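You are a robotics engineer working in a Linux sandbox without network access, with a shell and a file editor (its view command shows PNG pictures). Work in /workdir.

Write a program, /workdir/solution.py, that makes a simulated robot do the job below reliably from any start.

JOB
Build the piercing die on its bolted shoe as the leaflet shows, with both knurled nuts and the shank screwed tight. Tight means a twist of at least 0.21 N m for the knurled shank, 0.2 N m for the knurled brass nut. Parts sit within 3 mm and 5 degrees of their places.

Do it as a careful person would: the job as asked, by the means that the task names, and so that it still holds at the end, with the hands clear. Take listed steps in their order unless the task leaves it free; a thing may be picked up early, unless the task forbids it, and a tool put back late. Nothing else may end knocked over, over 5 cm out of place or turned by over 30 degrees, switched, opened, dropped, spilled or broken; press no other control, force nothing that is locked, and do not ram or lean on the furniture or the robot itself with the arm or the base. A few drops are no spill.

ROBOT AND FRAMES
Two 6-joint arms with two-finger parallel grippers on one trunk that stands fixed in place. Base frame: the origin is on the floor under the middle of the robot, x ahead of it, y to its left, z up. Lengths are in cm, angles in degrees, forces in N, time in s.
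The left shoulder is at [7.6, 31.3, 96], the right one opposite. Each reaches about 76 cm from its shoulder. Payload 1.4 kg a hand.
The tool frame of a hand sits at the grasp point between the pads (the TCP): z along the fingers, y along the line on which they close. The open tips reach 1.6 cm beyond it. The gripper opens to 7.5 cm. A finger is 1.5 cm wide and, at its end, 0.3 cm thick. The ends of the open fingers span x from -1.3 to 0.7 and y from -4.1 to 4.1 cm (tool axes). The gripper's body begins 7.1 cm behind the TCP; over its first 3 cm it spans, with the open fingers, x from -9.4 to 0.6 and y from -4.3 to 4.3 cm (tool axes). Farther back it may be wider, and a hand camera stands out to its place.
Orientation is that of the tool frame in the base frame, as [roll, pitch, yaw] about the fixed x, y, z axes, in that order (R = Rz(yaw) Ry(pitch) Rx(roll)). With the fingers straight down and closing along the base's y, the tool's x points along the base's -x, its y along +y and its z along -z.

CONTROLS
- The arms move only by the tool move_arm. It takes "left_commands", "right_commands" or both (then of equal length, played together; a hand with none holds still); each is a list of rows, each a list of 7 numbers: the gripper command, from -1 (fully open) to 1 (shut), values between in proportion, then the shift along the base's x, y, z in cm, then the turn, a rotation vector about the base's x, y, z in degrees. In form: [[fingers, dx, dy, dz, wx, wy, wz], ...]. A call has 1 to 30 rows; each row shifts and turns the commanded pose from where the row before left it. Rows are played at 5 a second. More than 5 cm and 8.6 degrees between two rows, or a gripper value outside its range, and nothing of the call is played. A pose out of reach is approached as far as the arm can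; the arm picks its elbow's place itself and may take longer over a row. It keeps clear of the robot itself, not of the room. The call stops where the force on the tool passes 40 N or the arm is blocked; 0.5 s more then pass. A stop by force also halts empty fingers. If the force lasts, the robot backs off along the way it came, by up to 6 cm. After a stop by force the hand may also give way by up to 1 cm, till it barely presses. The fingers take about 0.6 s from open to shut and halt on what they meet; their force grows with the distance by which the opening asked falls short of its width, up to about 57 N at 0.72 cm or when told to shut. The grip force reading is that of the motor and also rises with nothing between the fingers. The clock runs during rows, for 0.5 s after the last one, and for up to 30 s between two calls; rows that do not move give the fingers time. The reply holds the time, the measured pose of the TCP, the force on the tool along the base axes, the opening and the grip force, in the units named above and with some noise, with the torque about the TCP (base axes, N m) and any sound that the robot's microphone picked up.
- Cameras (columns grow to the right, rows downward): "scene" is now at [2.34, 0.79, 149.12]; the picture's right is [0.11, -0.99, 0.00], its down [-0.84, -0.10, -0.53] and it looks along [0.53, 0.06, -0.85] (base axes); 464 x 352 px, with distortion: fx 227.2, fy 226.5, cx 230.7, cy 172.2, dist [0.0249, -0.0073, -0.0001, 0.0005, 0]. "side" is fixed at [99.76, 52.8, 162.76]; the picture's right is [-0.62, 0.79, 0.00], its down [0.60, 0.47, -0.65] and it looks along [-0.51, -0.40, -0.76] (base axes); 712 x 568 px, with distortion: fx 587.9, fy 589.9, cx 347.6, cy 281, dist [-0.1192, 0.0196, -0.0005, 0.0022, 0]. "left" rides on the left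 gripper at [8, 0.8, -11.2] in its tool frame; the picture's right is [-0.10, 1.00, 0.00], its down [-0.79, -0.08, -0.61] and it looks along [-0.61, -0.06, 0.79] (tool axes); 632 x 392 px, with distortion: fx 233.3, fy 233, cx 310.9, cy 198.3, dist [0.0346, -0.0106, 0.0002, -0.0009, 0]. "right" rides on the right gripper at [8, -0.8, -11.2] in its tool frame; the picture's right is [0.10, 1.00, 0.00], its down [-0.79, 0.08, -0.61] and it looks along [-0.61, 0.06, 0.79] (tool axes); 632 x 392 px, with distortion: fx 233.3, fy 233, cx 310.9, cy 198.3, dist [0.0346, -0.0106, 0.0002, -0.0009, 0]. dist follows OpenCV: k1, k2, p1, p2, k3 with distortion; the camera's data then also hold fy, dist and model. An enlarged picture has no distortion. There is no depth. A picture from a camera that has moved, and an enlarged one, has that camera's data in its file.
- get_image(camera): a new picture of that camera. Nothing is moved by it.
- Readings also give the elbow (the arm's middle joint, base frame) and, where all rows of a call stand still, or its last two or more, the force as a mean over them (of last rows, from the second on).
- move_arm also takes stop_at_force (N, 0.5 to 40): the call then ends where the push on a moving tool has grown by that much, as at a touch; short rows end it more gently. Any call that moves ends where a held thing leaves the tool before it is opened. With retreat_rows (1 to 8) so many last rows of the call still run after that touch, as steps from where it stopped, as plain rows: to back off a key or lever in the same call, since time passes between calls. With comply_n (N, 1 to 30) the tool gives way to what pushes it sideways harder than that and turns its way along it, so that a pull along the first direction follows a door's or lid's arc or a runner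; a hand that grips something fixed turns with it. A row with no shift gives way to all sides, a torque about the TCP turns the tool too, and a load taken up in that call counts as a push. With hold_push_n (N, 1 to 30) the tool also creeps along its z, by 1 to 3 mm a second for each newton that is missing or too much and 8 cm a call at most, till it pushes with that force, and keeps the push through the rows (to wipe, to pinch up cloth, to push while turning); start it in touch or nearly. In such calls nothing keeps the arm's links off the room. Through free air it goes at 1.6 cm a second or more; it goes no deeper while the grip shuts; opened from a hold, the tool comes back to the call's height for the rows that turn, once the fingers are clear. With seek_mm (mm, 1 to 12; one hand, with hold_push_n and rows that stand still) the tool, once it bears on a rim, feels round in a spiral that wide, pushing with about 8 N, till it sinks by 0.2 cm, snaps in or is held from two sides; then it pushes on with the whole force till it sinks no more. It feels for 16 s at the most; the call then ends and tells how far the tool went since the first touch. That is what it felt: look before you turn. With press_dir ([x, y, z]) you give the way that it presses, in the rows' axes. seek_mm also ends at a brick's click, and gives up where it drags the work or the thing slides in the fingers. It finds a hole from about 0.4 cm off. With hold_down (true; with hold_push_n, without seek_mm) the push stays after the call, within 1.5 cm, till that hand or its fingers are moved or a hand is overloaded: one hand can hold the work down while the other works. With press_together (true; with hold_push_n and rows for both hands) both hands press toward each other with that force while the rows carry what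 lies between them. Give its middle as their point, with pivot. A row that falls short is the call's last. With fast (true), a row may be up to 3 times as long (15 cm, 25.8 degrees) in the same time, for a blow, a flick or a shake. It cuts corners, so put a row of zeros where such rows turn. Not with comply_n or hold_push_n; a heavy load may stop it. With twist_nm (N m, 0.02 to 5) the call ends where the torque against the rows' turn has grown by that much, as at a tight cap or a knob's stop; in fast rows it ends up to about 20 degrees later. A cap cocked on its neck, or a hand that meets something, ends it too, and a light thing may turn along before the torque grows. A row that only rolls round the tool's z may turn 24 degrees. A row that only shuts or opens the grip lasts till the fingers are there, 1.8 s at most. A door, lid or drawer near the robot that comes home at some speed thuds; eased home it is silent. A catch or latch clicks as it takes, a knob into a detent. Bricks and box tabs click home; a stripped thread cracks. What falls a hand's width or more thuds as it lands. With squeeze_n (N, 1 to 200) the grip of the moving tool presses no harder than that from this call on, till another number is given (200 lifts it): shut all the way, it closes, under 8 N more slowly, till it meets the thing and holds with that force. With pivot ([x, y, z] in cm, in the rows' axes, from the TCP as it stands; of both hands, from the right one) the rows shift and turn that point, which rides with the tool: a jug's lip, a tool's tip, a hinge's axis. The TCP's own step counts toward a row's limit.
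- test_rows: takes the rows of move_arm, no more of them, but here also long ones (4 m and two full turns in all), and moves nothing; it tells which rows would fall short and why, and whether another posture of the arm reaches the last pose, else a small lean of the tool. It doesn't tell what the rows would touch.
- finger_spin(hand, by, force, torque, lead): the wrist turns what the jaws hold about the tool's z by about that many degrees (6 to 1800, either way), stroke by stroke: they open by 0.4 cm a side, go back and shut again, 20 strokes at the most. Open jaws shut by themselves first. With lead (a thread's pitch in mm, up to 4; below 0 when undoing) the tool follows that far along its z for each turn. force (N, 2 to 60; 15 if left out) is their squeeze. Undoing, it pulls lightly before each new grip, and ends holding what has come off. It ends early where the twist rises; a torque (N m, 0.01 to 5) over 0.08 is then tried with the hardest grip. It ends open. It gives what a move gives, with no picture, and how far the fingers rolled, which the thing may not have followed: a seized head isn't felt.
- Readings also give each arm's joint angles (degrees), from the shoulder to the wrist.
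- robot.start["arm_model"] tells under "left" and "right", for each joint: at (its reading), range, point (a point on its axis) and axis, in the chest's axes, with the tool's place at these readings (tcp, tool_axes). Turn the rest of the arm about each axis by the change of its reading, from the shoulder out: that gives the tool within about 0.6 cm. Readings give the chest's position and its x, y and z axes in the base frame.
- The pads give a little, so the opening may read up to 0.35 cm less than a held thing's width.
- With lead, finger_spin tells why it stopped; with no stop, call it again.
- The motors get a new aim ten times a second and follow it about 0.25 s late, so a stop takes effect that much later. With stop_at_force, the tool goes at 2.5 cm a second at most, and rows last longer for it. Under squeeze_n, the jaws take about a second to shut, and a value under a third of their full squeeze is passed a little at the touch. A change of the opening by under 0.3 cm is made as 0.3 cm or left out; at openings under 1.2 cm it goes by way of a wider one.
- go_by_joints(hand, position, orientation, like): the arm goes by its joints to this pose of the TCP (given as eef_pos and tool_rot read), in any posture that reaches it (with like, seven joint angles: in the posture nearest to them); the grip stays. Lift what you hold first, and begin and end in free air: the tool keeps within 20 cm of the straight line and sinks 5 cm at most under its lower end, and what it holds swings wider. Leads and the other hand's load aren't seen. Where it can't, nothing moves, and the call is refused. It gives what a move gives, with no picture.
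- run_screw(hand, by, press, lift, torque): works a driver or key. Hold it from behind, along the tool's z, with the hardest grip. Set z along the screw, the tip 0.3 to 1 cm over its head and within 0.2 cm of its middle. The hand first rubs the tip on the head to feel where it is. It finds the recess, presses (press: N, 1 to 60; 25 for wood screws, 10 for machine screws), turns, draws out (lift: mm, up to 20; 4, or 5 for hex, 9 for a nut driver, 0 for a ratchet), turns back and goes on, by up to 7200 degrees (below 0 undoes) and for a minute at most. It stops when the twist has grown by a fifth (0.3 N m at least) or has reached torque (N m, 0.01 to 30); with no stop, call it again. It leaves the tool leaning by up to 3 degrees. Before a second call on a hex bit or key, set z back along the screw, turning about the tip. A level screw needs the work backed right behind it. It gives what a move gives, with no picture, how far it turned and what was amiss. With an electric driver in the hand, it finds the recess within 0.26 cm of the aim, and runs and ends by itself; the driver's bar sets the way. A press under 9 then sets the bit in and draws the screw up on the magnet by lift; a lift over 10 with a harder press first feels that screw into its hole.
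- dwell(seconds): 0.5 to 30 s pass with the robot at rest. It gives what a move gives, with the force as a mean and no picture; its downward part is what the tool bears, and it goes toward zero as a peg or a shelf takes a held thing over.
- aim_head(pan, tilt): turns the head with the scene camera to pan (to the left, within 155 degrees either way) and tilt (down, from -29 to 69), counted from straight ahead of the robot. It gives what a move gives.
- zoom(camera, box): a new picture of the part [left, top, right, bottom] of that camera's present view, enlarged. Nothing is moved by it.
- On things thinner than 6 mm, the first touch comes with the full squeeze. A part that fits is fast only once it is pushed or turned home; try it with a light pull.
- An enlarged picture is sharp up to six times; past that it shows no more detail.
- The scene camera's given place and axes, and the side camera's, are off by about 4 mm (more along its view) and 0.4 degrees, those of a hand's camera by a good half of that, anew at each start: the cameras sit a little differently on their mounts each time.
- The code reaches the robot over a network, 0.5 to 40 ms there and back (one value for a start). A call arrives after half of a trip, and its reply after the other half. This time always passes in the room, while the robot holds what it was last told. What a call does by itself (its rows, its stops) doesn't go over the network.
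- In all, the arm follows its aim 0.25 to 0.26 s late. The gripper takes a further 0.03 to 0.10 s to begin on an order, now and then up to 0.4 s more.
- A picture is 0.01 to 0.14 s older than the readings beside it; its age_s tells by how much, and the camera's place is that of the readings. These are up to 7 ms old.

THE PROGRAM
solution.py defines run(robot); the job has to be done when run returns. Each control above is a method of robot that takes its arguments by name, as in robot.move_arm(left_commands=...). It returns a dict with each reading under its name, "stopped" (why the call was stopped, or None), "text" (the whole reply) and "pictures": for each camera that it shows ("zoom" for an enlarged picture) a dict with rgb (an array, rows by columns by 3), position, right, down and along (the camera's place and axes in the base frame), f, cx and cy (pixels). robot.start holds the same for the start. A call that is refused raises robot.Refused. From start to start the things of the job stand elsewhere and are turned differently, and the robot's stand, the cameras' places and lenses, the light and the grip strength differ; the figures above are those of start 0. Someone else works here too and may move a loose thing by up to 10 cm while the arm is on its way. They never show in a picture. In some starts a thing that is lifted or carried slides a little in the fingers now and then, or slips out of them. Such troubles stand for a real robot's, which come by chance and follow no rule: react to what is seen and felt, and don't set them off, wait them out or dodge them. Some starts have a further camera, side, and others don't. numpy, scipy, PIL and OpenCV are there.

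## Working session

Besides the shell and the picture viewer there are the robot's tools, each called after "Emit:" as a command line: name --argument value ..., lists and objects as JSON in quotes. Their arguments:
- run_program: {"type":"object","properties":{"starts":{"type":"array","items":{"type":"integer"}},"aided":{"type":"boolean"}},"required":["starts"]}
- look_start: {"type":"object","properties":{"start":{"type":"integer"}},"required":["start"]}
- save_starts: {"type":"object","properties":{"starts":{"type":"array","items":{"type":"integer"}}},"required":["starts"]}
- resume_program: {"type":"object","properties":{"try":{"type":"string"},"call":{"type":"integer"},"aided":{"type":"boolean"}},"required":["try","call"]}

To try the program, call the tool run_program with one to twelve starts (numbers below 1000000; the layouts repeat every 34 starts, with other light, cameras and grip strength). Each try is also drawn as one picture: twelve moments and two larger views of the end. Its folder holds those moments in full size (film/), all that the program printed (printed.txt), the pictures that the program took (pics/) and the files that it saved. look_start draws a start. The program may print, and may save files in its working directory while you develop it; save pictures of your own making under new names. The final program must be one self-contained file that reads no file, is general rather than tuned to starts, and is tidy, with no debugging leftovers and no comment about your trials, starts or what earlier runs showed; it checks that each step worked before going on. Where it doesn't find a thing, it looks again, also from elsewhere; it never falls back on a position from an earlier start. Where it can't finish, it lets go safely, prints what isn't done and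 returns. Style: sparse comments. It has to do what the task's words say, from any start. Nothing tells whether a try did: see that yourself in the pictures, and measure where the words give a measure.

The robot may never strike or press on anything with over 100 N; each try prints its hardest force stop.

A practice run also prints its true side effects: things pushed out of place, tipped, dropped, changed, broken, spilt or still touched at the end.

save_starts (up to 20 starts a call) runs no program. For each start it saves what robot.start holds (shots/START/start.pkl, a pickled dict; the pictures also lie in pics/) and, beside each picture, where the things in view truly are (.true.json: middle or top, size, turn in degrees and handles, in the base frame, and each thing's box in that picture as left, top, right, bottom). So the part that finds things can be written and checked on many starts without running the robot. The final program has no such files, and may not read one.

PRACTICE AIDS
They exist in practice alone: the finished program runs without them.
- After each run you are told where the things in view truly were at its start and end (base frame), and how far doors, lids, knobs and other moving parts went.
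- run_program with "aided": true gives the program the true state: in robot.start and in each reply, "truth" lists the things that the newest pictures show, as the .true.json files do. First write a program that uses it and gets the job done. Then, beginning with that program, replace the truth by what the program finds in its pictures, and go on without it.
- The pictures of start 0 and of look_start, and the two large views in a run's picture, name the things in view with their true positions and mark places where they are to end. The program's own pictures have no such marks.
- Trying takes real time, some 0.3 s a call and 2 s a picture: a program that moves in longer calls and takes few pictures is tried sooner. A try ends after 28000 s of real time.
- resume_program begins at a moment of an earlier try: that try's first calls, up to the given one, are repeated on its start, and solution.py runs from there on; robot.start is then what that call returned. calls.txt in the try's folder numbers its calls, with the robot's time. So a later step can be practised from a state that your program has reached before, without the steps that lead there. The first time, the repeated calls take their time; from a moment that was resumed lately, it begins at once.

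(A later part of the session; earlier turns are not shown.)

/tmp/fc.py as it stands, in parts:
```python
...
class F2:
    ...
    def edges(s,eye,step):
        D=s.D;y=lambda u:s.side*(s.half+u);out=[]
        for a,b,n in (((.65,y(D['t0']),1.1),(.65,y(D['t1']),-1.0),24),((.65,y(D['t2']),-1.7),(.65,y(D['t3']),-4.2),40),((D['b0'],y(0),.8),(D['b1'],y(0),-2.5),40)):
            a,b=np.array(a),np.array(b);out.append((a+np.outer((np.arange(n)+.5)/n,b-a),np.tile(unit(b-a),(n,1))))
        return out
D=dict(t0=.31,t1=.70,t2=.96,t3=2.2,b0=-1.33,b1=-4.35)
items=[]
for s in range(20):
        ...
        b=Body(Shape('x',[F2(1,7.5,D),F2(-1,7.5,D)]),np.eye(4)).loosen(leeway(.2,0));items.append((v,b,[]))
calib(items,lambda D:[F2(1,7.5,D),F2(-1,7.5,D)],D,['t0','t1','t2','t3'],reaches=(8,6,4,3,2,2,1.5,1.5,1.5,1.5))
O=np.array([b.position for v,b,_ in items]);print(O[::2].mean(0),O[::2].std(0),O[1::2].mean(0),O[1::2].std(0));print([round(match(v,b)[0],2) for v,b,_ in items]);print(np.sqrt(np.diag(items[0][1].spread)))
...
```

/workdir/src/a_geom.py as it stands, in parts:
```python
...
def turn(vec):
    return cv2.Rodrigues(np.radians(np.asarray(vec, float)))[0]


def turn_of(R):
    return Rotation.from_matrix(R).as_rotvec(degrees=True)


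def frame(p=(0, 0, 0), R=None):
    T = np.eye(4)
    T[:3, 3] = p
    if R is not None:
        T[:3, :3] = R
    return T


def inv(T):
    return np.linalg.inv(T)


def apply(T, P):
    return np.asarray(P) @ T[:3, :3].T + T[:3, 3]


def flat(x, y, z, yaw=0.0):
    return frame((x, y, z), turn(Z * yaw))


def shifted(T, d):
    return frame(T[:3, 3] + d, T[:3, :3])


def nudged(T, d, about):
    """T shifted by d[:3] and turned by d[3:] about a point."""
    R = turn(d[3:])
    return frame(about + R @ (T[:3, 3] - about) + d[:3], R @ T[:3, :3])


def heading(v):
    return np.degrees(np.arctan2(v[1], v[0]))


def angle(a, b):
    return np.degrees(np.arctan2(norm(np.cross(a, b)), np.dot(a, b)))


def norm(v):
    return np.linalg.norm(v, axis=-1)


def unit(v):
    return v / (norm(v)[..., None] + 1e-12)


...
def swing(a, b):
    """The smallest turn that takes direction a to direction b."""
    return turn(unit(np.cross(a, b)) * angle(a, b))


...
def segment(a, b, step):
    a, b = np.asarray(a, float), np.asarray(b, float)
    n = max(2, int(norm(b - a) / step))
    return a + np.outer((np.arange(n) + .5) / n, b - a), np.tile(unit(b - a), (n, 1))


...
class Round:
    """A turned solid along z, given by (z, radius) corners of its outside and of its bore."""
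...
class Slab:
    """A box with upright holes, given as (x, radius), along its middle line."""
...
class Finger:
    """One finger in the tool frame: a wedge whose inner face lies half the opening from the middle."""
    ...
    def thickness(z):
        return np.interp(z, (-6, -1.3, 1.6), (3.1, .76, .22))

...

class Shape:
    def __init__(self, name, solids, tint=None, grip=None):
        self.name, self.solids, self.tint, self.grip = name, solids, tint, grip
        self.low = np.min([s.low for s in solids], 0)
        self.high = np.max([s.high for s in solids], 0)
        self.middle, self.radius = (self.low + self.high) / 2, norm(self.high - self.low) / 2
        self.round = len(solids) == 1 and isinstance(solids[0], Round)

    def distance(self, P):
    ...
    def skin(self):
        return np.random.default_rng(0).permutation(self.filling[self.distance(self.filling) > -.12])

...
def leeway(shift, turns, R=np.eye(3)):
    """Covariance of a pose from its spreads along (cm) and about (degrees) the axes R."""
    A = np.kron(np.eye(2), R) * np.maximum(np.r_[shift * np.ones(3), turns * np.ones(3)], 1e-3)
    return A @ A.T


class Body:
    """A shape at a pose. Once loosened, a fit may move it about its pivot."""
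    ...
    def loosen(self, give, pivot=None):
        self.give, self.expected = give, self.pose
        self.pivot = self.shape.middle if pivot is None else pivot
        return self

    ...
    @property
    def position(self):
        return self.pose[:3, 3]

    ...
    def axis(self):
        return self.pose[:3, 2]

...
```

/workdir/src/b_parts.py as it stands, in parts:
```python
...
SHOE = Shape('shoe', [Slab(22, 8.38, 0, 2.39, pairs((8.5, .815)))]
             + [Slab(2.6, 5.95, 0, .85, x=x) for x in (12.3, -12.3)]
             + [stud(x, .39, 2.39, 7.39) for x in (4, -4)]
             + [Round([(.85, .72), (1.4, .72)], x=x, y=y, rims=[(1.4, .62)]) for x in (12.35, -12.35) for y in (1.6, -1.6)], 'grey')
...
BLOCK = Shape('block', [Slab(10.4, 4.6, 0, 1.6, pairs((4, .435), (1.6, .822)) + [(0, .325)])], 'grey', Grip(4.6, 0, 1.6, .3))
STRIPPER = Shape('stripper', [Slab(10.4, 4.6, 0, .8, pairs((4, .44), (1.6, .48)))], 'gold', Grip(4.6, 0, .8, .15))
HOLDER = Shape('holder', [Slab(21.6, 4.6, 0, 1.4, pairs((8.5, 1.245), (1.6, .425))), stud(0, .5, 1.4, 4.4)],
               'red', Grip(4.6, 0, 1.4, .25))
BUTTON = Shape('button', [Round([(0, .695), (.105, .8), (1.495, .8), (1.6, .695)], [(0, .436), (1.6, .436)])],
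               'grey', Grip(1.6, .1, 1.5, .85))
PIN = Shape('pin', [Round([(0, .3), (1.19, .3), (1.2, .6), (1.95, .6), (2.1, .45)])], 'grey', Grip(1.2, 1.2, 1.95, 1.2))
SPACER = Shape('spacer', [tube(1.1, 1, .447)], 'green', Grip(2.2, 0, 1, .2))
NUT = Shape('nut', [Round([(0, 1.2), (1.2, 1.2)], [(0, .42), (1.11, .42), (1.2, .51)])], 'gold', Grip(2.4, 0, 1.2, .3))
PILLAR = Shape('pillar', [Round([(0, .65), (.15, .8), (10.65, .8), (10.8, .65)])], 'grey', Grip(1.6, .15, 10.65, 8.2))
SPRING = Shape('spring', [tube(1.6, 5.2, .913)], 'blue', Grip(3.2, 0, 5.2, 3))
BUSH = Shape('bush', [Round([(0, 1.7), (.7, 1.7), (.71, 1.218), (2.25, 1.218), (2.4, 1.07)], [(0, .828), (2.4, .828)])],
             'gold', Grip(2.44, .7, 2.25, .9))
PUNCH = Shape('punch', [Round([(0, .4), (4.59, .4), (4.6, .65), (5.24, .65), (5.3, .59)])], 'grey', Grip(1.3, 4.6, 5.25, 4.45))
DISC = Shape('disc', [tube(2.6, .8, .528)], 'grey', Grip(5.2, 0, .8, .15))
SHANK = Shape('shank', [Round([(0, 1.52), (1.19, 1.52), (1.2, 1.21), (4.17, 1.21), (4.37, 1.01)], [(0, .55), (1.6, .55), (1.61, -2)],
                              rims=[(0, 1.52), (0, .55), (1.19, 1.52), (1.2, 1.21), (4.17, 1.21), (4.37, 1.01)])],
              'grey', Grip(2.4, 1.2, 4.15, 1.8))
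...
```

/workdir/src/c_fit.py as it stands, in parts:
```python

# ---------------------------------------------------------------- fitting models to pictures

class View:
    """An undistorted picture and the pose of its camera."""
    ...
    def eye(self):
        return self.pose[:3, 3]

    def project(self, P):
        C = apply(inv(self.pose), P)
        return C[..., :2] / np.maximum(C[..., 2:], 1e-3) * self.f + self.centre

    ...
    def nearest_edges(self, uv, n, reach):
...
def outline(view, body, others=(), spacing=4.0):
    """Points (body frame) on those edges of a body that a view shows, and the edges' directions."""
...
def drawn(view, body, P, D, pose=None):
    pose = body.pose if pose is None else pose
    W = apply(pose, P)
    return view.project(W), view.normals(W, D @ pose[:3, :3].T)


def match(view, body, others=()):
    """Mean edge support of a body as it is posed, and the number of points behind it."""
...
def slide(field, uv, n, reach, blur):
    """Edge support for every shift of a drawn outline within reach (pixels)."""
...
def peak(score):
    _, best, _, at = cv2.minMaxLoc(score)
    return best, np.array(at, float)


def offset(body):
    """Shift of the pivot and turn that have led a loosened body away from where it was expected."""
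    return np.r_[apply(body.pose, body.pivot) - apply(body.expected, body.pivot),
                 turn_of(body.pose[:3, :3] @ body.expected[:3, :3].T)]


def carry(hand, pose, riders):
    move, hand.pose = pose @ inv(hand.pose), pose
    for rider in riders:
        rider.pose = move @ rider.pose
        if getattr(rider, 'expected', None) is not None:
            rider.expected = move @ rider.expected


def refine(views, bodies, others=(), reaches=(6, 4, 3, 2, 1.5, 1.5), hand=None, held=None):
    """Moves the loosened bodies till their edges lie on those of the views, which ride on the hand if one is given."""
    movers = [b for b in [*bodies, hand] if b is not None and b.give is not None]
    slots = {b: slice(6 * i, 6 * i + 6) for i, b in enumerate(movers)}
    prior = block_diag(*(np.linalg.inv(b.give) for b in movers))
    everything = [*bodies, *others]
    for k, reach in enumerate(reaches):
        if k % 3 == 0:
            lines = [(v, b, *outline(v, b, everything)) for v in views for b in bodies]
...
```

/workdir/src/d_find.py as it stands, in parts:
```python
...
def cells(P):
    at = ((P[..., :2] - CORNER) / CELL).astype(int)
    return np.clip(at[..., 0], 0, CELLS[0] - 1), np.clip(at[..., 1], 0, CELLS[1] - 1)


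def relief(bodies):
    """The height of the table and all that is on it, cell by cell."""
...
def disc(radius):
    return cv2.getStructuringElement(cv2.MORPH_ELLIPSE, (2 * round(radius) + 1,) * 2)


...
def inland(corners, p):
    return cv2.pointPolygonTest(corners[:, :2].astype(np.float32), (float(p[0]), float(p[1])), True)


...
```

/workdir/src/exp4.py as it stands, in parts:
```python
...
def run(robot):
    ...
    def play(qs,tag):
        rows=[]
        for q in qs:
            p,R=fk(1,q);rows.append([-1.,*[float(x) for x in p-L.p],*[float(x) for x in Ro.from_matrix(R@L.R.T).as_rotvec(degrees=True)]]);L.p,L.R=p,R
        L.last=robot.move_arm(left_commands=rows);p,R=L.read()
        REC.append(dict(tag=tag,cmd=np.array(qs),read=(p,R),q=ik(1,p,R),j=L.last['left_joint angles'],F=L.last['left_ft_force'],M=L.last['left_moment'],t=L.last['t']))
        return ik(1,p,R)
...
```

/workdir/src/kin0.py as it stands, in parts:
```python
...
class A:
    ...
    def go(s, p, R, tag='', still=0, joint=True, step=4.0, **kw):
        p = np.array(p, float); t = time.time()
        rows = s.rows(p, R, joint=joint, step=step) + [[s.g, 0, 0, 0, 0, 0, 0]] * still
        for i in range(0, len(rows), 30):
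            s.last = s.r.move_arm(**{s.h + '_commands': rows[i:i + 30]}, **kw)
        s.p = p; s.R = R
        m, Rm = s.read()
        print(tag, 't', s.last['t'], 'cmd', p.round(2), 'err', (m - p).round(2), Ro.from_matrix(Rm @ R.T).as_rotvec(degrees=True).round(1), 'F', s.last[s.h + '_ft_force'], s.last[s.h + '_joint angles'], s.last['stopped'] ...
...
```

View /workdir/pics/m.png

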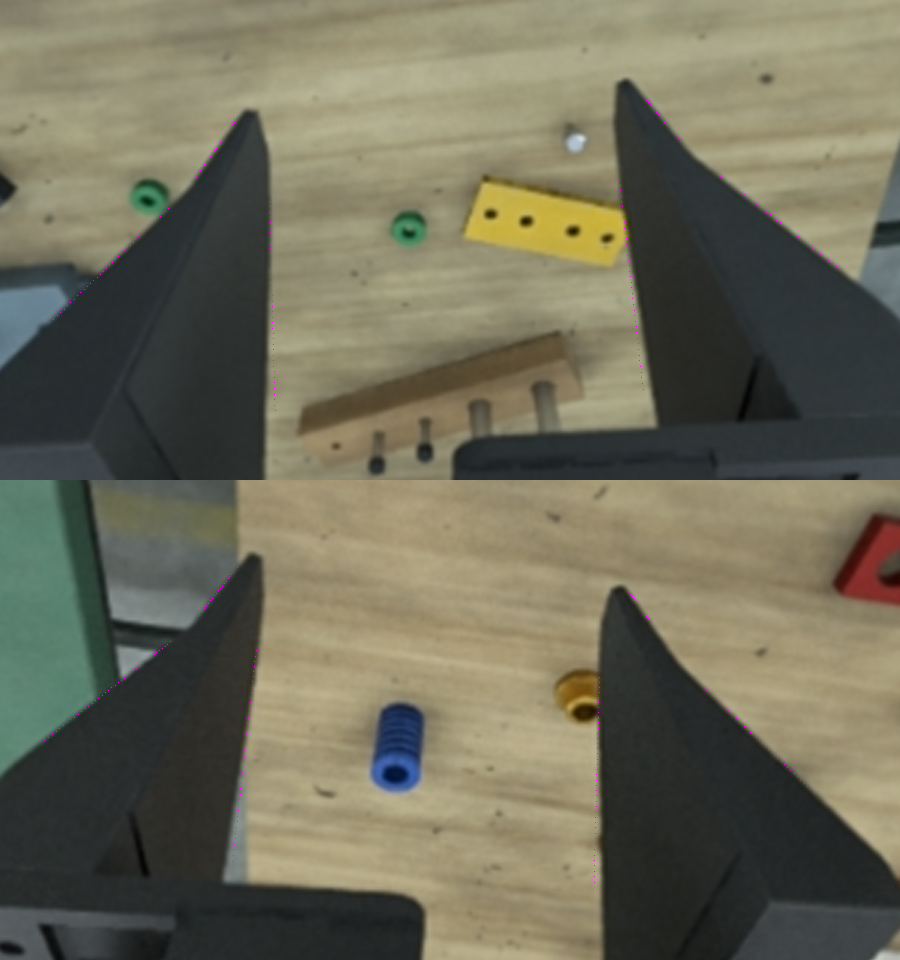

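```bash
cd /workdir; sed -i "s/(D\['b0'\],y(0),.8),(D\['b1'\],y(0),-2.5)/(D['b0'],y(D['u0']),.5),(D['b1'],y(D['u1']),-2.5)/; s/b0=-1.33,b1=-4.35/b0=-1.6,b1=-4.35,u0=0,u1=.1/; s/\['t0','t1','t2','t3'\]/['t0','t1','t2','t3','u0','u1']/; s/^print(st.keys.*//; s/^print(st\['arm.*//; s/if s<2: print.*/G.append(v.pose[:3,3]*(1,1 if h=='left' else -1,1))/; s/^items=\[\]/items=[];G=[]/" /tmp/fc.py
cat >> /tmp/fc.py <<'E'
G=np.array(G);O2=O.copy();O2[1::2,1]*=-1;print('given',G.mean(0),G.std(0),'true',(G-O2).mean(0),(G-O2).std(0))
c=unit(np.array([-8,0,11.2]));print('along',(O2@c).std(),'across',(O2@np.cross(c,Y)).std())
E
python3 /tmp/fc.py
```

```text
40 t0=0.353(0.022) t1=0.719(0.022) t2=0.973(0.030) t3=2.014(0.030) u0=0.031(0.009) u1=0.221(0.009)
[-0.   -0.05 -0.05] [0.24 0.18 0.19] [-0.06 -0.05  0.  ] [0.23 0.17 0.2 ]
[1.1, 1.06, 0.99, 0.91, 1.02, 1.1, 1.05, 1.09, 1.09, 1.07, 0.96, 1.03, 0.97, 1.07, 1.06, 1.01, 1.01, 1.04, 1.0, 1.04, 1.03, 1.01, 1.05, 1.07, 1.01, 1.07, 1.14, 0.97, 1.09, 1.03, 1.05, 1.08, 1.06, 1.0, 1.0, 1.11, 1.05, 1.05, 1.08, 1.1]
[0.02 0.01 0.05 0.   0.   0.  ]
given [  7.94   0.8  -11.2 ] [0.09 0.08 0.02] true [  7.97   0.8  -11.17] [0.21 0.14 0.2 ]
along 0.28107458192413204 across 0.13226756351399352
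```

```bash
cd /workdir; python3 - <<'E'
import re
s=open('src/c_fit.py').read()
a=s.index('def refine(')
s=s[:a]+'''def sensitivity(view, W, n, body, movers, hand, held):
    """How far points W of a body move in a picture, along n, for each shift and turn of the movers."""
    C = apply(inv(view.pose), W)
    pull = np.c_[n, -(n * C[:, :2]).sum(1) / C[:, 2]] * (view.f / C[:, 2:]) @ view.pose[:3, :3].T
    J = np.zeros((len(W), len(movers), 6))
    for mover, sign in ((body, 1), (None if body is held else hand, -1)):
        if mover in movers:
            J[:, movers.index(mover)] = sign * np.c_[pull, np.radians(np.cross(W - apply(mover.pose, mover.pivot), pull))]
    return J.reshape(len(W), -1)


def advance(movers, step, views, hand, held):
    for mover, d in zip(movers, step.reshape(-1, 6)):
        riders = [*views, *filter(None, [held])] if mover is hand else []
        carry(mover, nudged(mover.pose, d, apply(mover.pose, mover.pivot)), riders)


def refine(views, bodies, others=(), reaches=(6, 4, 3, 2, 1.5, 1.5), hand=None, held=None):
    """Moves the loosened bodies till their edges lie on those of the views, which ride on the hand if one is given."""
    movers = [b for b in [*bodies, hand] if b is not None and b.give is not None]
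    prior = block_diag(*(np.linalg.inv(b.give) for b in movers))
    everything = [*bodies, *(o for o in others if o not in bodies)]
    for k, reach in enumerate(reaches):
        if k % 3 == 0:
            lines = [(v, b, *outline(v, b, everything)) for v in views for b in bodies]
        rows = [(np.zeros((1, len(prior))), [0.], [0.])]
        for view, body, P, D in lines:
            if len(P) >= 4:
                uv, n = drawn(view, body, P, D)
                miss, weight = view.nearest_edges(uv, n, reach)
                J = sensitivity(view, apply(body.pose, P), n, body, movers, hand, held)
                rows.append((J, miss, weight / max(1, len(P) / 120)))
        J, miss, weight = (np.concatenate(v) for v in zip(*rows))
        back = -prior @ np.concatenate([offset(b) for b in movers])
        step, noise = np.zeros(len(prior)), max(.5, reach / 3)
        for _ in range(4):
            w = weight / (1 + ((miss - J @ step) / noise) ** 2) / (3 * noise) ** 2
            info = prior + J.T @ (J * w[:, None])
            step = np.linalg.solve(info, back + J.T @ (w * miss))
        advance(movers, step, views, hand, held)
    spread = np.linalg.inv(info)
    for k, mover in enumerate(movers):
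        mover.spread = spread[6 * k:6 * k + 6, 6 * k:6 * k + 6]


def agreement(view, bodies, others):
    found = [match(view, b, [*bodies, *others]) for b in bodies]
    return sum(score * count for score, count in found) / max(sum(count for _, count in found), 40)


def lock_on(views, bodies, others=(), hand=None, held=None):
    """Searches the first view over all the leeway of the bodies and the hand, fits there, and tells how well."""
    view = views[0]
    movers = [b for b in [*bodies, hand] if b is not None and b.give is not None]
    lines = [(b, *outline(view, b, [*bodies, *others])) for b in bodies]
    lines = [(*drawn(view, b, P, D), np.stack([sensitivity(view, apply(b.pose, P), np.tile(e, (len(P), 1)), b, movers, hand, held)
                                               for e in np.eye(2)], 1)) for b, P, D in lines if len(P)]
    if sum(len(line[0]) for line in lines) < 15:
        return 0.0
    uv, n, G = (np.concatenate(v) for v in zip(*lines))
    give, mean = block_diag(*(b.give for b in movers)), G.mean(0)
    drift = mean @ give @ mean.T + np.eye(2)
    gain = give @ mean.T @ np.linalg.inv(drift)
    draws = np.random.default_rng(0).multivariate_normal(np.zeros(len(give)), give - gain @ mean @ give, 60, check_valid='ignore')
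    draws[0] = 0
    warp = np.sqrt(np.mean(((G @ draws.T) * n[..., None]).sum(1) ** 2))
    scale = float(np.clip(2 / warp, .25, .7))
    field = cv2.resize(view.edges, None, fx=scale, fy=scale, interpolation=cv2.INTER_AREA)
    reach = int(min(3.5 * np.sqrt(drift.diagonal().max()) + 4, 260) * scale)
    grid = np.stack(np.meshgrid(*[np.arange(-reach, reach + 1) / scale] * 2), -1)
    likely = np.exp(-((grid @ np.linalg.inv(drift)) * grid).sum(-1) / 40).astype(np.float32)
    peaks = []
    for draw in draws[:int(np.clip(8 * (warp * scale) ** 2, 4, 60))]:
        score, at = peak(slide(field, (uv + G @ draw + .5) * scale - .5, n, reach, 1.2) * likely)
        peaks.append((score, draw + gain @ (at - reach) / scale))
    things = [*movers, *views, *filter(None, [held])]

    def state():
        return [(thing, thing.pose, getattr(thing, 'expected', None)) for thing in things]

    def restore(saved):
        for thing, thing.pose, thing.expected in saved:
            pass

    start, tried = state(), []
    for _, step in sorted(peaks, key=lambda p: -p[0])[:4]:
        restore(start)
        advance(movers, step, views, hand, held)
        refine([view], bodies, others, (12, 9, 7, 5, 3, 2) if scale < .4 else (6, 4, 3, 2), hand, held)
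        tried.append((agreement(view, bodies, others), state()))
        if tried[-1][0] > .62:
            break
    score, best = max(tried, key=lambda t: t[0])
    restore(best)
    return score
'''
s=s.replace('''        for thing, thing.pose, thing.expected in saved:
            pass
''','''        for thing, pose, expected in saved:
            thing.pose, thing.expected = pose, expected
''')
open('src/c_fit.py','w').write(s)
s=open('src/a_geom.py').read()
s=s.replace('''def inv(T):''','''def hinge(axis, degrees):
    """Frames turned about x, y or z (0, 1, 2) by an angle or an array of them."""
    a, i, j = np.radians(degrees), (axis + 1) % 3, (axis + 2) % 3
    T = np.tile(np.eye(4), np.shape(a) + (1, 1))
    T[..., i, i] = T[..., j, j] = np.cos(a)
    T[..., j, i], T[..., i, j] = np.sin(a), -np.sin(a)
    return T


def inv(T):''')
s=s.replace('''def shifted(T, d):
    return frame(T[:3, 3] + d, T[:3, :3])
''','''def shifted(T, d):
    return frame(d) @ T
''')
s=s.replace('''def heading(v):''','''def difference(A, B, point=np.zeros(3)):
    """The shift of a point of a frame, and the turn, that lead from pose A to pose B."""
    return np.r_[apply(B, point) - apply(A, point), turn_of(B[:3, :3] @ A[:3, :3].T)]


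def heading(v):''')
s=s.replace('''class Shape:''','''class Lines:
    """Edges without a body."""

    def __init__(self, lines):
        self.lines = np.array(lines)
        self.low, self.high = self.lines.min((0, 1)), self.lines.max((0, 1))

    def distance(self, P):
        return np.ones(P.shape[:-1])

    def edges(self, eye, step):
        return [segment(a, b, step) for a, b in self.lines]


class Shape:''')
open('src/a_geom.py','w').write(s)
s=open('src/c_fit.py').read()
s=s.replace('''    return np.r_[apply(body.pose, body.pivot) - apply(body.expected, body.pivot),
                 turn_of(body.pose[:3, :3] @ body.expected[:3, :3].T)]''','''    return difference(body.expected, body.pose, body.pivot)''')
open('src/c_fit.py','w').write(s)
E
cat > src/e_arm.py <<'E'


# ---------------------------------------------------------------- the arms

# Joints: azimuth, shoulder, elbow, wrist pitch, wrist yaw, roll.
LIMITS = np.array([[-140, -84, 22, -86, -86, -116], [140, 114, 171, 86, 86, 116]], float)
PLAY = np.array([.25, 1., .5, .4, .5, .45])
SCATTER = np.array([.08, .2, .25, .15, .12, .12])
DOWN = frame(R=np.diag([-1., 1, -1]))
TOOL = frame((-4.4, 0, -16.63)) @ DOWN
UPPER, FORE = 26.4, np.array([24.5, 0, 6])
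WIDEST, TIP = 7.5, 1.6
FINGER_RIMS = Shape('fingers', [Lines([[(x, side * (WIDEST / 2 + y), z) for x, y, z in line] for side in (1, -1) for line in (
    ((.65, .353, 1.1), (.65, .719, -1)), ((.65, .973, -1.7), (.65, 2.014, -4.2)), ((-1.6, .031, .5), (-4.35, .221, -2.5)))])])


class Trouble(Exception):
    """A step did not work out."""


def base_of(side):
    return np.array([6., 30 * side, 96])


def forward(side, q):
    a, s, e, w, v, r = np.moveaxis(q, -1, 0)
    return (frame(base_of(side)) @ hinge(2, a) @ frame(2 * X) @ hinge(1, s) @ frame(UPPER * Z) @ hinge(1, e - 90)
            @ frame(FORE) @ hinge(1, w - 90) @ frame(-7.4 * Z) @ hinge(0, v) @ hinge(2, r) @ TOOL)


def inverse(side, T):
    """Joint angles for tool poses; the elbow is straight for those out of reach."""
    W = T @ inv(TOOL)
    x, y, z = np.moveaxis(W[..., :3, 3] - base_of(side), -1, 0)
    a = np.arctan2(y, x)
    M = hinge(2, -np.degrees(a)) @ W
    pitch = np.arctan2(M[..., 0, 2], M[..., 2, 2])
    x, z, fore = np.hypot(x, y) - 2 + 7.4 * np.sin(pitch), z + 7.4 * np.cos(pitch), norm(FORE)
    bend = np.arccos(np.clip((x * x + z * z - UPPER ** 2 - fore ** 2) / (2 * UPPER * fore), -1, 1))
    s = np.arctan2(x, z) - np.arctan2(fore * np.sin(bend), UPPER + fore * np.cos(bend))
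    e = bend + np.arctan2(FORE[2], FORE[0])
    return np.degrees(np.stack([a, s, e, pitch - s - e + np.pi, -np.arcsin(np.clip(M[..., 1, 2], -1, 1)),
                                np.arctan2(M[..., 1, 0], M[..., 1, 1])], -1))


def slack(q):
    return np.minimum(q - LIMITS[0], LIMITS[1] - q).min(-1)


def jacobian(side, q, point=np.zeros(3)):
    T = forward(side, q + .01 * np.eye(7, 6))
    return np.array([difference(T[6], moved, point) for moved in T[:6]]).T / .01


def eased(rows):
    """Shares of a way after each of about so many rows, starting and ending gently."""
    steps = np.ones(int(np.ceil(rows)) + (rows > 1))
    steps[[0, -1]] = .5
    return np.cumsum(steps) / steps.sum()


def hand_shape(opening):
    return Shape('hand', [Finger(1, opening), Finger(-1, opening), Slab(10.4, max(8.8, opening + 6), -8.8, -6.1, x=-4.4)])


class Arm:
    """One arm, with estimates of its joints' play, of how its readings err, and of the pose of what it holds."""

    def __init__(self, robot, name):
        self.robot, self.name, self.side = robot, name, 1 if name == 'left' else -1
        self.home = np.array([70. * self.side, 0, 100, 80, 0, 0])
        # The error: offsets of the six joints, a shift of the base, and a shift and turn that hold only nearby.
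        self.error = np.zeros(15)
        self.nearby = leeway(.35, .45)
        self.doubt = block_diag(np.eye(6) * 1.5 ** 2, np.diag([1, 1, .1]), self.nearby)
        self.held = self.in_hand = self.q = None
        self.fingers = -1.0
        self.read(robot.start)
        self.play, self.way = PLAY.copy(), np.zeros(6)
        self.forget_aim()
        self.lens = View(robot.start['pictures'][name])
        self.lens.pose = self.mount = inv(forward(self.side, self.q)) @ self.lens.pose

    def read(self, reply):
        R = Rotation.from_euler('xyz', reply[self.name + '_tool_rot'], degrees=True).as_matrix()
        q = inverse(self.side, frame(reply[self.name + '_eef_pos'], R))
        if self.q is not None:
            moved = difference(forward(self.side, self.q), forward(self.side, q))
            keep = np.r_[np.ones(9), np.full(6, np.exp(-norm(moved[:3]) / 60 - norm(moved[3:]) / 150))]
            self.error *= keep
            self.doubt *= np.outer(keep, keep)
            self.doubt[9:, 9:] += self.nearby * (1 - keep[-1] ** 2)
        self.q, self.opening, self.reply = q, reply[self.name + '_gripper_width'], reply
        self.force = np.array(reply[self.name + '_ft_force'])
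        self.bring_along()

    def bring_along(self):
        if self.held:
            self.held.pose = self.pose @ self.in_hand

    def forget_aim(self):
        self.aim = self.q + self.play * self.way
        self.aim_doubt = np.array([np.diag([1, (.15 * play) ** 2]) for play in PLAY])

    def pose_at(self, q):
        T = forward(self.side, q + self.error[:6])
        T[..., :3, 3] += self.error[6:9] + self.error[9:12]
        T[..., :3, :3] = turn(self.error[12:]) @ T[..., :3, :3]
        return T

    def joints_for(self, T):
        T = shifted(T, -self.error[6:9] - self.error[9:12])
        T[..., :3, :3] = turn(-self.error[12:]) @ T[..., :3, :3]
        return inverse(self.side, T) - self.error[:6]

    @property
    def pose(self):
        return self.pose_at(self.q)

    # ------------------------------------------------------------ seeing

    def error_map(self):
        return np.c_[jacobian(self.side, self.q + self.error[:6]), np.eye(6, 3), np.eye(6)]

    def hand(self):
        """The hand as a body that a fit may move."""
        H = self.error_map()
        return Body(hand_shape(self.opening), self.pose).loosen(H @ self.doubt @ H.T + leeway(.03, .06), np.zeros(3))

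    def learn(self, hand):
        gain = self.doubt @ self.error_map().T @ np.linalg.inv(hand.give)
        self.error += gain @ offset(hand)
        self.doubt -= gain @ (hand.give - hand.spread) @ gain.T
        self.error[9:] += difference(self.pose, hand.pose)
        self.bring_along()

    def picture(self, point, span):
        """An enlarged view that takes in at least span cm around a point."""
        point = apply(inv(self.pose), point)
        size = self.lens.size * np.clip(span * self.lens.f / norm(point - self.lens.eye) / self.lens.size[1], 1 / 6, .95)
        corner = np.clip(self.lens.project(point) - size / 2, 0, self.lens.size - size)
        view = View(self.robot.zoom(camera=self.name, box=np.r_[corner, corner + size].round(1).tolist())['pictures']['zoom'])
        view.pose = self.pose @ self.mount
        return view

    def find_fingers(self):
        """Measures where the camera sits, from the outline of the open fingers."""
        view = self.picture(apply(self.pose, (-1, 0, -1.3)), 8.5)
        fingers = Body(FINGER_RIMS, self.pose).loosen(leeway(.25, 0))
        if lock_on([view], [fingers]) < .55:
            return False
        refine([view], [fingers], (), (2, 1.5))
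        self.lens.pose = self.mount = shifted(self.mount, -apply(inv(self.pose), fingers.position))
        return True

    # ------------------------------------------------------------ moving

    def row(self, a, b):
        d = difference(forward(self.side, a), forward(self.side, b))
        parts = int(max(norm(d[:3]) / 4.9, norm(d[3:]) / 8.5)) + 1
        return [[self.fingers, *(d / parts).tolist()]] * parts

    def send(self, rows, **options):
        for k in range(0, len(rows), 30):
            self.read(self.robot.move_arm(**{self.name + '_commands': rows[k:k + 30]}, **options))
            if self.reply['stopped']:
                self.way = np.zeros(6)
                self.forget_aim()
                return False
        return True

    def follow(self, path, touching=False):
        """Leads the joints along a path, each aimed ahead by its play. False if the move was stopped."""
        rows, rest, moved, start = [], self.q, np.zeros(6, bool), self.q
        for q in path:
            going = abs(q - rest) > .3 * SCATTER
            self.way = np.where(going, np.sign(q - rest), self.way)
            aim = np.where(going, q + self.play * self.way, self.aim)
            rows += self.row(self.aim, aim)
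            self.aim, rest, moved = aim, np.where(going, q, rest), moved | going
        if not self.send(rows):
            return False
        self.aim_doubt[:, 0, 0] += np.minimum(.02 + .01 * abs(self.q - start).max(), .3) ** 2
        for j in np.flatnonzero(moved & (not touching)):
            h, P = np.array([1, -self.way[j]]), self.aim_doubt[j]
            gain = P @ h / (h @ P @ h + SCATTER[j] ** 2)
            change = gain * (self.q[j] - rest[j])
            self.aim[j] += change[0]
            self.play[j] = np.clip(self.play[j] + change[1], .4 * PLAY[j], 2 * PLAY[j])
            self.aim_doubt[j] = P - np.outer(gain, h @ P) + np.diag([0, .01 * PLAY[j]]) ** 2
        return True

    def sweep(self, corners):
        """The path along straight lines in joint space."""
        path = []
        for a, b in zip(corners, corners[1:]):
            T = forward(self.side, np.linspace(a, b, 5))
            steps = np.array([difference(A, B) for A, B in zip(T, T[1:])])
            rows = 4 * max(norm(steps[:, :3]).max() / 4.3, norm(steps[:, 3:]).max() / 7.6)
            path += list(a + np.outer(eased(rows), b - a)) if rows > .01 else []
        return path or [corners[-1]]

    def line(self, goal, pace, point=np.zeros(3)):
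        """The path that takes a point of the tool straight to where it is in the goal pose."""
        d, pivot = difference(self.pose, goal, point), apply(self.pose, point)
        shares = eased(max(norm(d[:3]) / pace, norm(d[3:]) / 7, .5))
        path = self.joints_for(np.array([nudged(self.pose, d * share, pivot) for share in shares]))
        if slack(path[-1]) < -3.5:
            raise Trouble('out of reach')
        return path

    def glide(self, goal, pace=1.5, touching=False):
        return self.follow(self.line(goal, pace), touching)

    def trim(self, goal, weights, point=np.zeros(3), tries=3):
        """Corrects the pose with those joints that promise the least weighted miss, till that miss is below one."""
        for _ in range(tries):
            miss = weights @ difference(self.pose, goal, point)
            if norm(miss) < 1:
                break
            J = weights @ jacobian(self.side, self.q + self.error[:6], point)
            plans = []
            for code in range(64):
                used = J * (code >> np.arange(6) & 1)
                step = np.linalg.solve(used.T @ used + .05 * np.eye(6), used.T @ miss)
                plans.append((norm(miss - used @ step) ** 2 + .6 * np.sum((used * SCATTER) ** 2), code, step))
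            _, code, step = min(plans)
            if not code:
                break
            if not self.follow(self.sweep([self.q, self.q + step])):
                return False
        return True

    def set_opening(self, opening):
        """The opening that the next move brings about."""
        self.fingers = float(np.clip(1 - 2 * opening / WIDEST, -1, 1))

    def work_fingers(self, opening):
        self.set_opening(opening)
        self.send([[self.fingers] + [0.] * 6])
E
python3 - <<'E'
exec(open('/workdir/tools/lib.py').read())
q=np.array([[20,30,60,40,10,-50.],[-70,0,100,80,0,0]])
T=forward(1,q);print(inverse(1,T))
ns={};exec(open('/workdir/src/kin0.py').read(),ns);print(ns['fk'](1,q[0])[0],T[0,:3,3],abs(ns['fk'](1,q[0])[1]-T[0,:3,:3]).max())
print(jacobian(1,q[0]),eased(3.2),eased(.5),eased(1.2))
st=pickle.load(open('/workdir/shots/0/start.pkl','rb'));np.set_printoptions(precision=6);print(repr(st['left_eef_pos']),repr(st['left_tool_rot']),st['pictures']['left']['right'],st['pictures']['left']['position'],st['left_joint angles'])
E
```

```text
[[ 20.  30.  60.  40.  10. -50.]
 [-70.  -0. 100.  80.   0.  -0.]]
[ 56.17  54.87 107.79] [ 56.17  54.87 107.79] 2.220446049250313e-16
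[[-0.43  0.19 -0.18 -0.28 -0.17 -0.01]
 [ 0.88  0.07 -0.07 -0.1   0.23 -0.06]
 [ 0.   -0.94 -0.71 -0.28  0.07 -0.05]
 [ 0.   -0.34 -0.34 -0.34  0.6  -0.65]
 [-0.    0.94  0.94  0.94  0.22 -0.42]
 [ 1.   -0.    0.    0.    0.77  0.63]] [0.12 0.38 0.62 0.88 1.  ] [1.] [0.25 0.75 1.  ]
[24.32, 48.85, 98.66] [179.2, -0.9, -179.8] [0.0933 0.9956 0.0132] [ 16.49  49.5  109.96] [-39.0, 5.2, 0.0, 97.8, 77.2, 91.2, -38.8]
```

```bash
cd /workdir; cat > src/f_plan.py <<'E'


# ---------------------------------------------------------------- planning

MARGINS = (0, .2, .4, .6, 1., 1.6, 2.4)
TIGHTNESS = np.array([np.inf, 10, 5, 2.5, 1.3, .5, .15, 0])
EYE = np.array([8, 0, -11.2])
DETOUR = 3.5

# One carry: the part is taken at the pose `start`, with the tool at `grasp` in its frame, and brought to the pose `end`.
Carry = namedtuple('Carry', 'cost arm grasp start end final')


def spaced(a, b, step):
    return np.linspace(a, b, int((b - a) / step) + 2)


@lru_cache
def hand_cloud(opening):
    """Points on the hand, its camera and the wrist (tool frame), and the room that each should keep beneath it."""
    points = []
    for z in (1.6, 1.2, .6, -.2, -1.3, -2.3, -3.3, -4.2, -5, -5.8):
        xs = spaced(Finger.back(z) + .05, .6, .5 if z > 0 else 1.1)
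        points += [(x, side * (opening / 2 + u), z) for x in xs for u in (0, Finger.thickness(z)) for side in (1, -1)]
    half = max(4.6, opening / 2 + 3.2)
    points += [(x, y, -6.1) for x in spaced(-9.8, 1, 1.4) for y in spaced(-half, half, 1.4)]
    points += [(x, y, -8.8) for x in (-9.8, 1) for y in spaced(-half, half, 1.4)]
    points += [(x, y, z) for x, z in ((3, -12), (5, -11.5), (7, -10.3), (8.5, -10.3), (9.6, -11.5), (9.6, -13.5)) for y in (-2, 0, 2)]
    points += [(7.5 * np.cos(a) - 4.4, 7.5 * np.sin(a), z) for a in np.arange(0, 6.2, .4) for z in (-15, -22)]
    points = np.array(points)
    return points, .02 + .055 * (TIP - points[:, 2])


def placed(T, P):
    return P @ np.swapaxes(T[..., :3, :3], -1, -2) + T[..., None, :3, 3]


class Room:
    """Height maps of the things on the table, widened by each margin."""

    def __init__(self, bodies):
        heights = relief(bodies)
        (x0, x1), (y0, y1) = cells(np.array([[-10, -41], [14, 41.]]))
        heights[x0:x1, y0:y1] = 92
        self.maps = [cv2.dilate(heights, disc(margin / CELL)) for margin in MARGINS]

    def gap(self, P, margin=-1):
        return P[..., 2] - self.maps[margin][cells(P)]

    def clearance(self, T, opening):
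        """How many of the margins the hand keeps in each of the poses T."""
        cloud, sink = hand_cloud(round(opening, 1))
        kept = np.zeros(len(T), int)
        for first in range(0, len(T), 500):
            rows = np.arange(first, min(first + 500, len(T)))
            P = placed(T[rows], cloud)
            at, z = np.ravel_multi_index(cells(P), CELLS), P[..., 2] - sink
            for k in reversed(range(len(MARGINS))):
                free = (z > self.maps[k].take(at)).all(1)
                kept[rows[free]] = k + 1
                rows, at, z = rows[~free], at[~free], z[~free]
        return kept

    def hidden(self, T, point):
        """The share of the way from a point to the hand's camera that is barred."""
        way = placed(T, EYE[None]) - point
        return (self.gap(point + np.linspace(.12, .8, 14)[:, None] * way, 1) < 0).mean(-1)


def upright_grasp(shape, tilt):
    cross, sine = np.clip(tilt / 45, -.3, .42), np.sin(np.radians(tilt))
    height = shape.grip.tip + max((.6 - cross) * sine, -(.55 + cross) * sine)
    return frame(height * Z) @ hinge(1, -tilt) @ DOWN @ frame((-cross, 0, -TIP))


def cross_grasp(shape, tilt):
    """A hold on a turned part that lies on its side."""
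    grip = shape.grip
    height = max((grip.low + grip.high) / 2, grip.high - 1.3)
    bite = min(.8, apply(shape.lying, height * Z)[2] - .35)
    return frame(height * Z) @ hinge(1, -tilt) @ DOWN @ frame((.1 * bite, 0, bite - TIP))


def grasps_of(shape, fallen):
    grasps = [upright_grasp(shape, tilt) for tilt in range(-30, 51, 5)]
    if fallen:
        grasps += [cross_grasp(shape, side * tilt) for tilt in range(35, 146, 5) for side in (1, -1)]
    cloud, sink = hand_cloud(round(shape.grip.width + 1.2, 1))
    body = Shape('', [Round([(0, shape.grip.width / 2), (shape.high[2], shape.grip.width / 2)])]) if shape.round else shape
    return np.array([G for G in grasps if (body.distance(apply(G, cloud)) > sink).all()])


def is_lying(pose):
    return abs(pose[2, 2]) < .6


def equivalents(shape, pose):
    """The poses that look like this one and in which the fingers close level."""
    if not shape.round:
        return pose @ hinge(2, np.array([0, 180]))
    if is_lying(pose):
        poses = frame(pose[:3, 3], swing(X, pose[:3, 2] * (1, 1, 0)) @ turn(Y * angle(Z, pose[:3, 2]))) @ hinge(2, np.array([0, 180]))
    else:
        poses = frame(pose[:3, 3], None if pose[2, 2] > 0 else turn(180 * Y)) @ hinge(2, np.arange(0, 360, 12))
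    if shape in REVERSIBLE:
        poses = np.concatenate([poses, poses @ frame(shape.high[2] * Z) @ hinge(1, 180)])
        poses = poses[poses[:, 2, 2] > -.6]
    return poses


class Station:
    """A place where a part is taken or set down, with the cost of each arm and grasp there."""

    def __init__(self, room, arms, shape, grasps, poses, spare, rise, easy_tilt=30, extra=0.0, sight=None):
        self.poses = poses
        T = poses[:, None] @ grasps
        tilt = np.degrees(np.arccos(np.clip(-T[..., 2, 2], -1, 1)))
        cost = np.full((len(arms),) + tilt.shape, np.inf)
        for k, arm in enumerate(arms):
            low, high = arm.joints_for(T), arm.joints_for(shifted(T, rise * Z))
            room_left = np.minimum(slack(low), slack(high))
            strain = 3 * np.maximum(1 - room_left / 10, 0) ** 2 + np.maximum(45 - low[..., 2], 0) / 15
            cost[k] = np.where((room_left > 0) & (tilt < 62), strain + (tilt / easy_tilt) ** 2, np.inf)
        some = np.isfinite(cost).any(0)
        sight = apply(poses[0], (0, 0, shape.high[2] / 2)) if sight is None else sight
        cost[:, some] += (TIGHTNESS[room.clearance(T[some], min(shape.grip.width + spare, WIDEST))]
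                          + np.minimum(12 * room.hidden(shifted(T[some], 2 * Z), sight), 3))
        cost += np.reshape(extra, (-1, 1))
        self.cost, self.best = cost.min(1), cost.argmin(1)


def free_spots(room, corners, shape, start):
    """Open places on the table: the best of each strip in front of the robot, and one near the part."""
    P = np.stack(np.meshgrid(np.arange(26, 48, 1.), np.arange(-50, 51, 1.), TABLE + .3), -1).reshape(-1, 3)
    reach = cv2.distanceTransform((room.maps[0] < TABLE + .1).astype(np.uint8), cv2.DIST_L2, 5)[cells(P)] * CELL
    reach = np.minimum(reach, [inland(corners, p) - 2 for p in P])
    merit = np.minimum(reach, 11) - .03 * abs(P[:, 0] - 38) - .01 * norm(P - start)
    picks = [np.argmax(np.where(abs(P[:, 1] - y) <= 8, merit, -99)) for y in (-40, -24, -8, 8, 24, 40)]
    return [P[k] - .3 * Z for k in picks if reach[k] > 2.5]


def relay_stations(room, corners, arms, body, grasps):
    shape, stations = body.shape, []
    for spot in free_spots(room, corners, shape, body.middle):
        rests = [shifted(rest, spot) for rest in ([flat(0, 0, 0, yaw) for yaw in range(0, 180, 15)] if not shape.round else [
            flat(0, 0, 0, yaw) @ shape.lying for yaw in range(0, 360, 30)] if body.axis[2] < .6 else [])]
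        for rest in rests:
            P = apply(rest, shape.skin[:200])
            if room.maps[4][cells(P)].max() < TABLE + .1 and min(inland(corners, p) for p in P[:20]) > 3:
                stations.append(Station(room, arms, shape, grasps, equivalents(shape, rest), 1.2, 5))
        if shape.round and shape not in UNSTEADY:
            leans = [0] + ([8, -8, 16, -16] if body.axis[2] < .6 and shape is SHANK else [])
            poses = [equivalents(shape, frame(spot + Z * shape.high[0] * np.sin(np.radians(abs(lean))))) @ hinge(1, lean) for lean in leans]
            extra = np.repeat(np.square(leans) / 100, len(poses[0]))
            stations.append(Station(room, arms, shape, grasps, np.concatenate(poses), 1.2, 5, extra=extra))
    return stations


def plan_carry(room, corners, arms, body, goal=None, shunned=()):
    """The first carry of the cheapest way to bring a part to a goal station, or else to any open place."""
    shape = body.shape
    grasps = grasps_of(shape, body.axis[2] < .6)
    start = Station(room, arms, shape, grasps, equivalents(shape, body.pose), 1.2, 5)
    for arm, grasp in shunned:
        start.cost[arms.index(arm)] += 3 * (norm((grasps - grasp).reshape(-1, 16)) < .6)
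    end = goal(grasps) if goal else None

    def link(a, b, rest=0.0):
        total = a.cost + b.cost
        k, g = np.unravel_index(total.argmin(), total.shape)
        return Carry(total[k, g] + rest, arms[k], grasps[g], a.poses[a.best[k, g]], b.poses[b.best[k, g]], b is end)

    options = [link(start, end)] if end else []
    if not end or options[0].cost > start.cost.min() + end.cost.min() + DETOUR:
        relays = relay_stations(room, corners, arms, body, grasps)
        rests = np.array([DETOUR + link(relay, end).cost if end else 0.0 for relay in relays])
        if end and relays:
            costs = np.array([relay.cost.ravel() for relay in relays])
            hops = np.array([(costs + cost).min(1) for cost in costs]) + DETOUR
            for _ in range(2):
                rests = np.minimum(rests, (hops + rests).min(1))
        options += [link(start, relay, rest) for relay, rest in zip(relays, rests)]
    best = min(options, key=lambda carry: carry.cost, default=None)
    return best if best and np.isfinite(best.cost) else None


def lifted(arm, q, level, inward=0.0):
    """The joints with the tool raised to a level: straight up as far as they reach, then by the shoulder."""
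    T = arm.pose_at(q)
    out = (T[:3, 3] - base_of(arm.side)) * (1, 1, 0)
    way = Z * max(level - T[2, 3], 0) - unit(out) * np.clip(norm(out) - 35, 0, inward)
    for step in arm.joints_for(np.array([shifted(T, way * share) for share in np.linspace(.1, 1, 10)])):
        if slack(step) < min(slack(q), 0) - .5:
            break
        q = step
    return q - np.eye(6)[1] * np.degrees(max(level - arm.pose_at(q)[2, 3], 0) / norm(out))


def route(room, arm, goal, opening):
    """Corners in joint space of the lowest way to a goal on which the hand and its load stay well clear."""
    cloud, sink = hand_cloud(round(opening, 1))
    if arm.held:
        load = apply(arm.in_hand, arm.held.shape.skin[:200])
        cloud, sink = np.vstack([cloud, load]), np.r_[sink, np.zeros(len(load))]
    options = []
    lowest = min(arm.pose[2, 3], arm.pose_at(goal)[2, 3])
    for inward in (0, 10):
        for level in np.arange(lowest, 109, 2.):
            corners = [arm.q, lifted(arm, arm.q, level, inward), lifted(arm, goal, level, inward), goal]
            across = np.linspace(*corners[1:3], int(abs(corners[2] - corners[1]).max() / 2.5) + 2)
            ends = np.vstack([np.linspace(*corners[:2], 5), np.linspace(*corners[2:], 5)])
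            lack = max(2 - (room.gap(placed(arm.pose_at(across), cloud)) - sink).min(), 0)
            lack += max(-(room.gap(placed(arm.pose_at(ends), cloud), 2) - sink).min(), 0)
            options.append((round(lack, 1), len(options), corners))
            if lack == 0:
                return corners
    return min(options)[2]
E
cat >> src/b_parts.py <<'E'

REVERSIBLE = (BUTTON, SPACER, NUT, PILLAR, SPRING, DISC)
UNSTEADY = (PIN, PILLAR, PUNCH)

# Where each part goes on the shoe: its x and z there, the part that guides it in, the level at which that begins,
# and how far above its seat the fingers have to let it go.
Seat = namedtuple('Seat', 'shape x z guide entry drop')
SEATS = [Seat(shape, x, *rest) for shape, xs, *rest in (
    (BLOCK, (0,), 2.39, SHOE, 7.39, 0),
    (BUTTON, (-1.6, 1.6), 2.39, BLOCK, 3.99, .9),
    (PIN, (0,), 2.79, BLOCK, 3.99, .2),
    (SPACER, (-4, 4), 3.99, SHOE, 7.39, 0),
    (STRIPPER, (0,), 4.99, SHOE, 7.39, 0),
    (NUT, (-4, 4), 5.79, SHOE, 7.39, 0),
    (PILLAR, (-8.5, 8.5), 0, SHOE, 2.39, 0),
    (SPRING, (-8.5, 8.5), 2.39, PILLAR, 10.8, 0),
    (BUSH, (-8.5, 8.5), 7.59, PILLAR, 10.8, 0),
    (HOLDER, (0,), 8.29, BUSH, 9.99, 0),
    (PUNCH, (-1.6, 1.6), 5.09, HOLDER, 9.69, .35),
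    (DISC, (0,), 9.69, HOLDER, 12.69, 0),
    (SHANK, (0,), 11.19, HOLDER, 12.69, 0)) for x in xs]
E
python3 - <<'E'
import sys;sys.path.insert(0,'/workdir/tools')
from common import *
print(open('/workdir/start0/pics/000_side.json').read()[:300])
print(glob.glob('/workdir/shots/0/pics/*'))
t=json.load(open(glob.glob('/workdir/shots/0/pics/*side*.true.json')[0]));print({k:v for k,v in t.items() if k!='things'});print(t['things'][0])
print([ (x['name'],x['size']) for x in t['things'] if 'disc' in x['name'] or 'punch' in x['name']])
E
```

```text
{"position": [99.76, 52.8, 162.76], "right": [-0.617, 0.787, 0.0], "down": [0.5969, 0.468, -0.6517], "along": [-0.5128, -0.4021, -0.7585], "f": 587.9, "cx": 347.6, "cy": 281.0, "fy": 589.9, "dist": [-0.1192, 0.0196, -0.0005, 0.0022, 0], "model": "radial", "age_s": 0.102}
['/workdir/shots/0/pics/000_scene.png', '/workdir/shots/0/pics/000_left.json', '/workdir/shots/0/pics/000_left.png', '/workdir/shots/0/pics/000_side.true.json', '/workdir/shots/0/pics/000_scene.json', '/workdir/shots/0/pics/000_scene.true.json', '/workdir/shots/0/pics/000_right.true.json', '/workdir/shots/0/pics/000_right.png', '/workdir/shots/0/pics/000_left.true.json', '/workdir/shots/0/pics/000_side.json', '/workdir/shots/0/pics/000_right.json', '/workdir/shots/0/pics/000_side.png']
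{'time_s': 0.0}
{'name': 'black die block', 'centre': [39.6, 14.4, 74.8], 'size': [10.4, 4.6, 1.6], 'yaw': 116.0, 'tilt': 0, 'foot_top_z': [74.0, 75.6], 'box': [355, 282, 412, 314]}
[('red punch holder', [21.6, 4.6, 4.4]), ('black backing disc', [5.2, 5.2, 0.8]), ('piercing punch', [1.3, 1.3, 5.3])]
```

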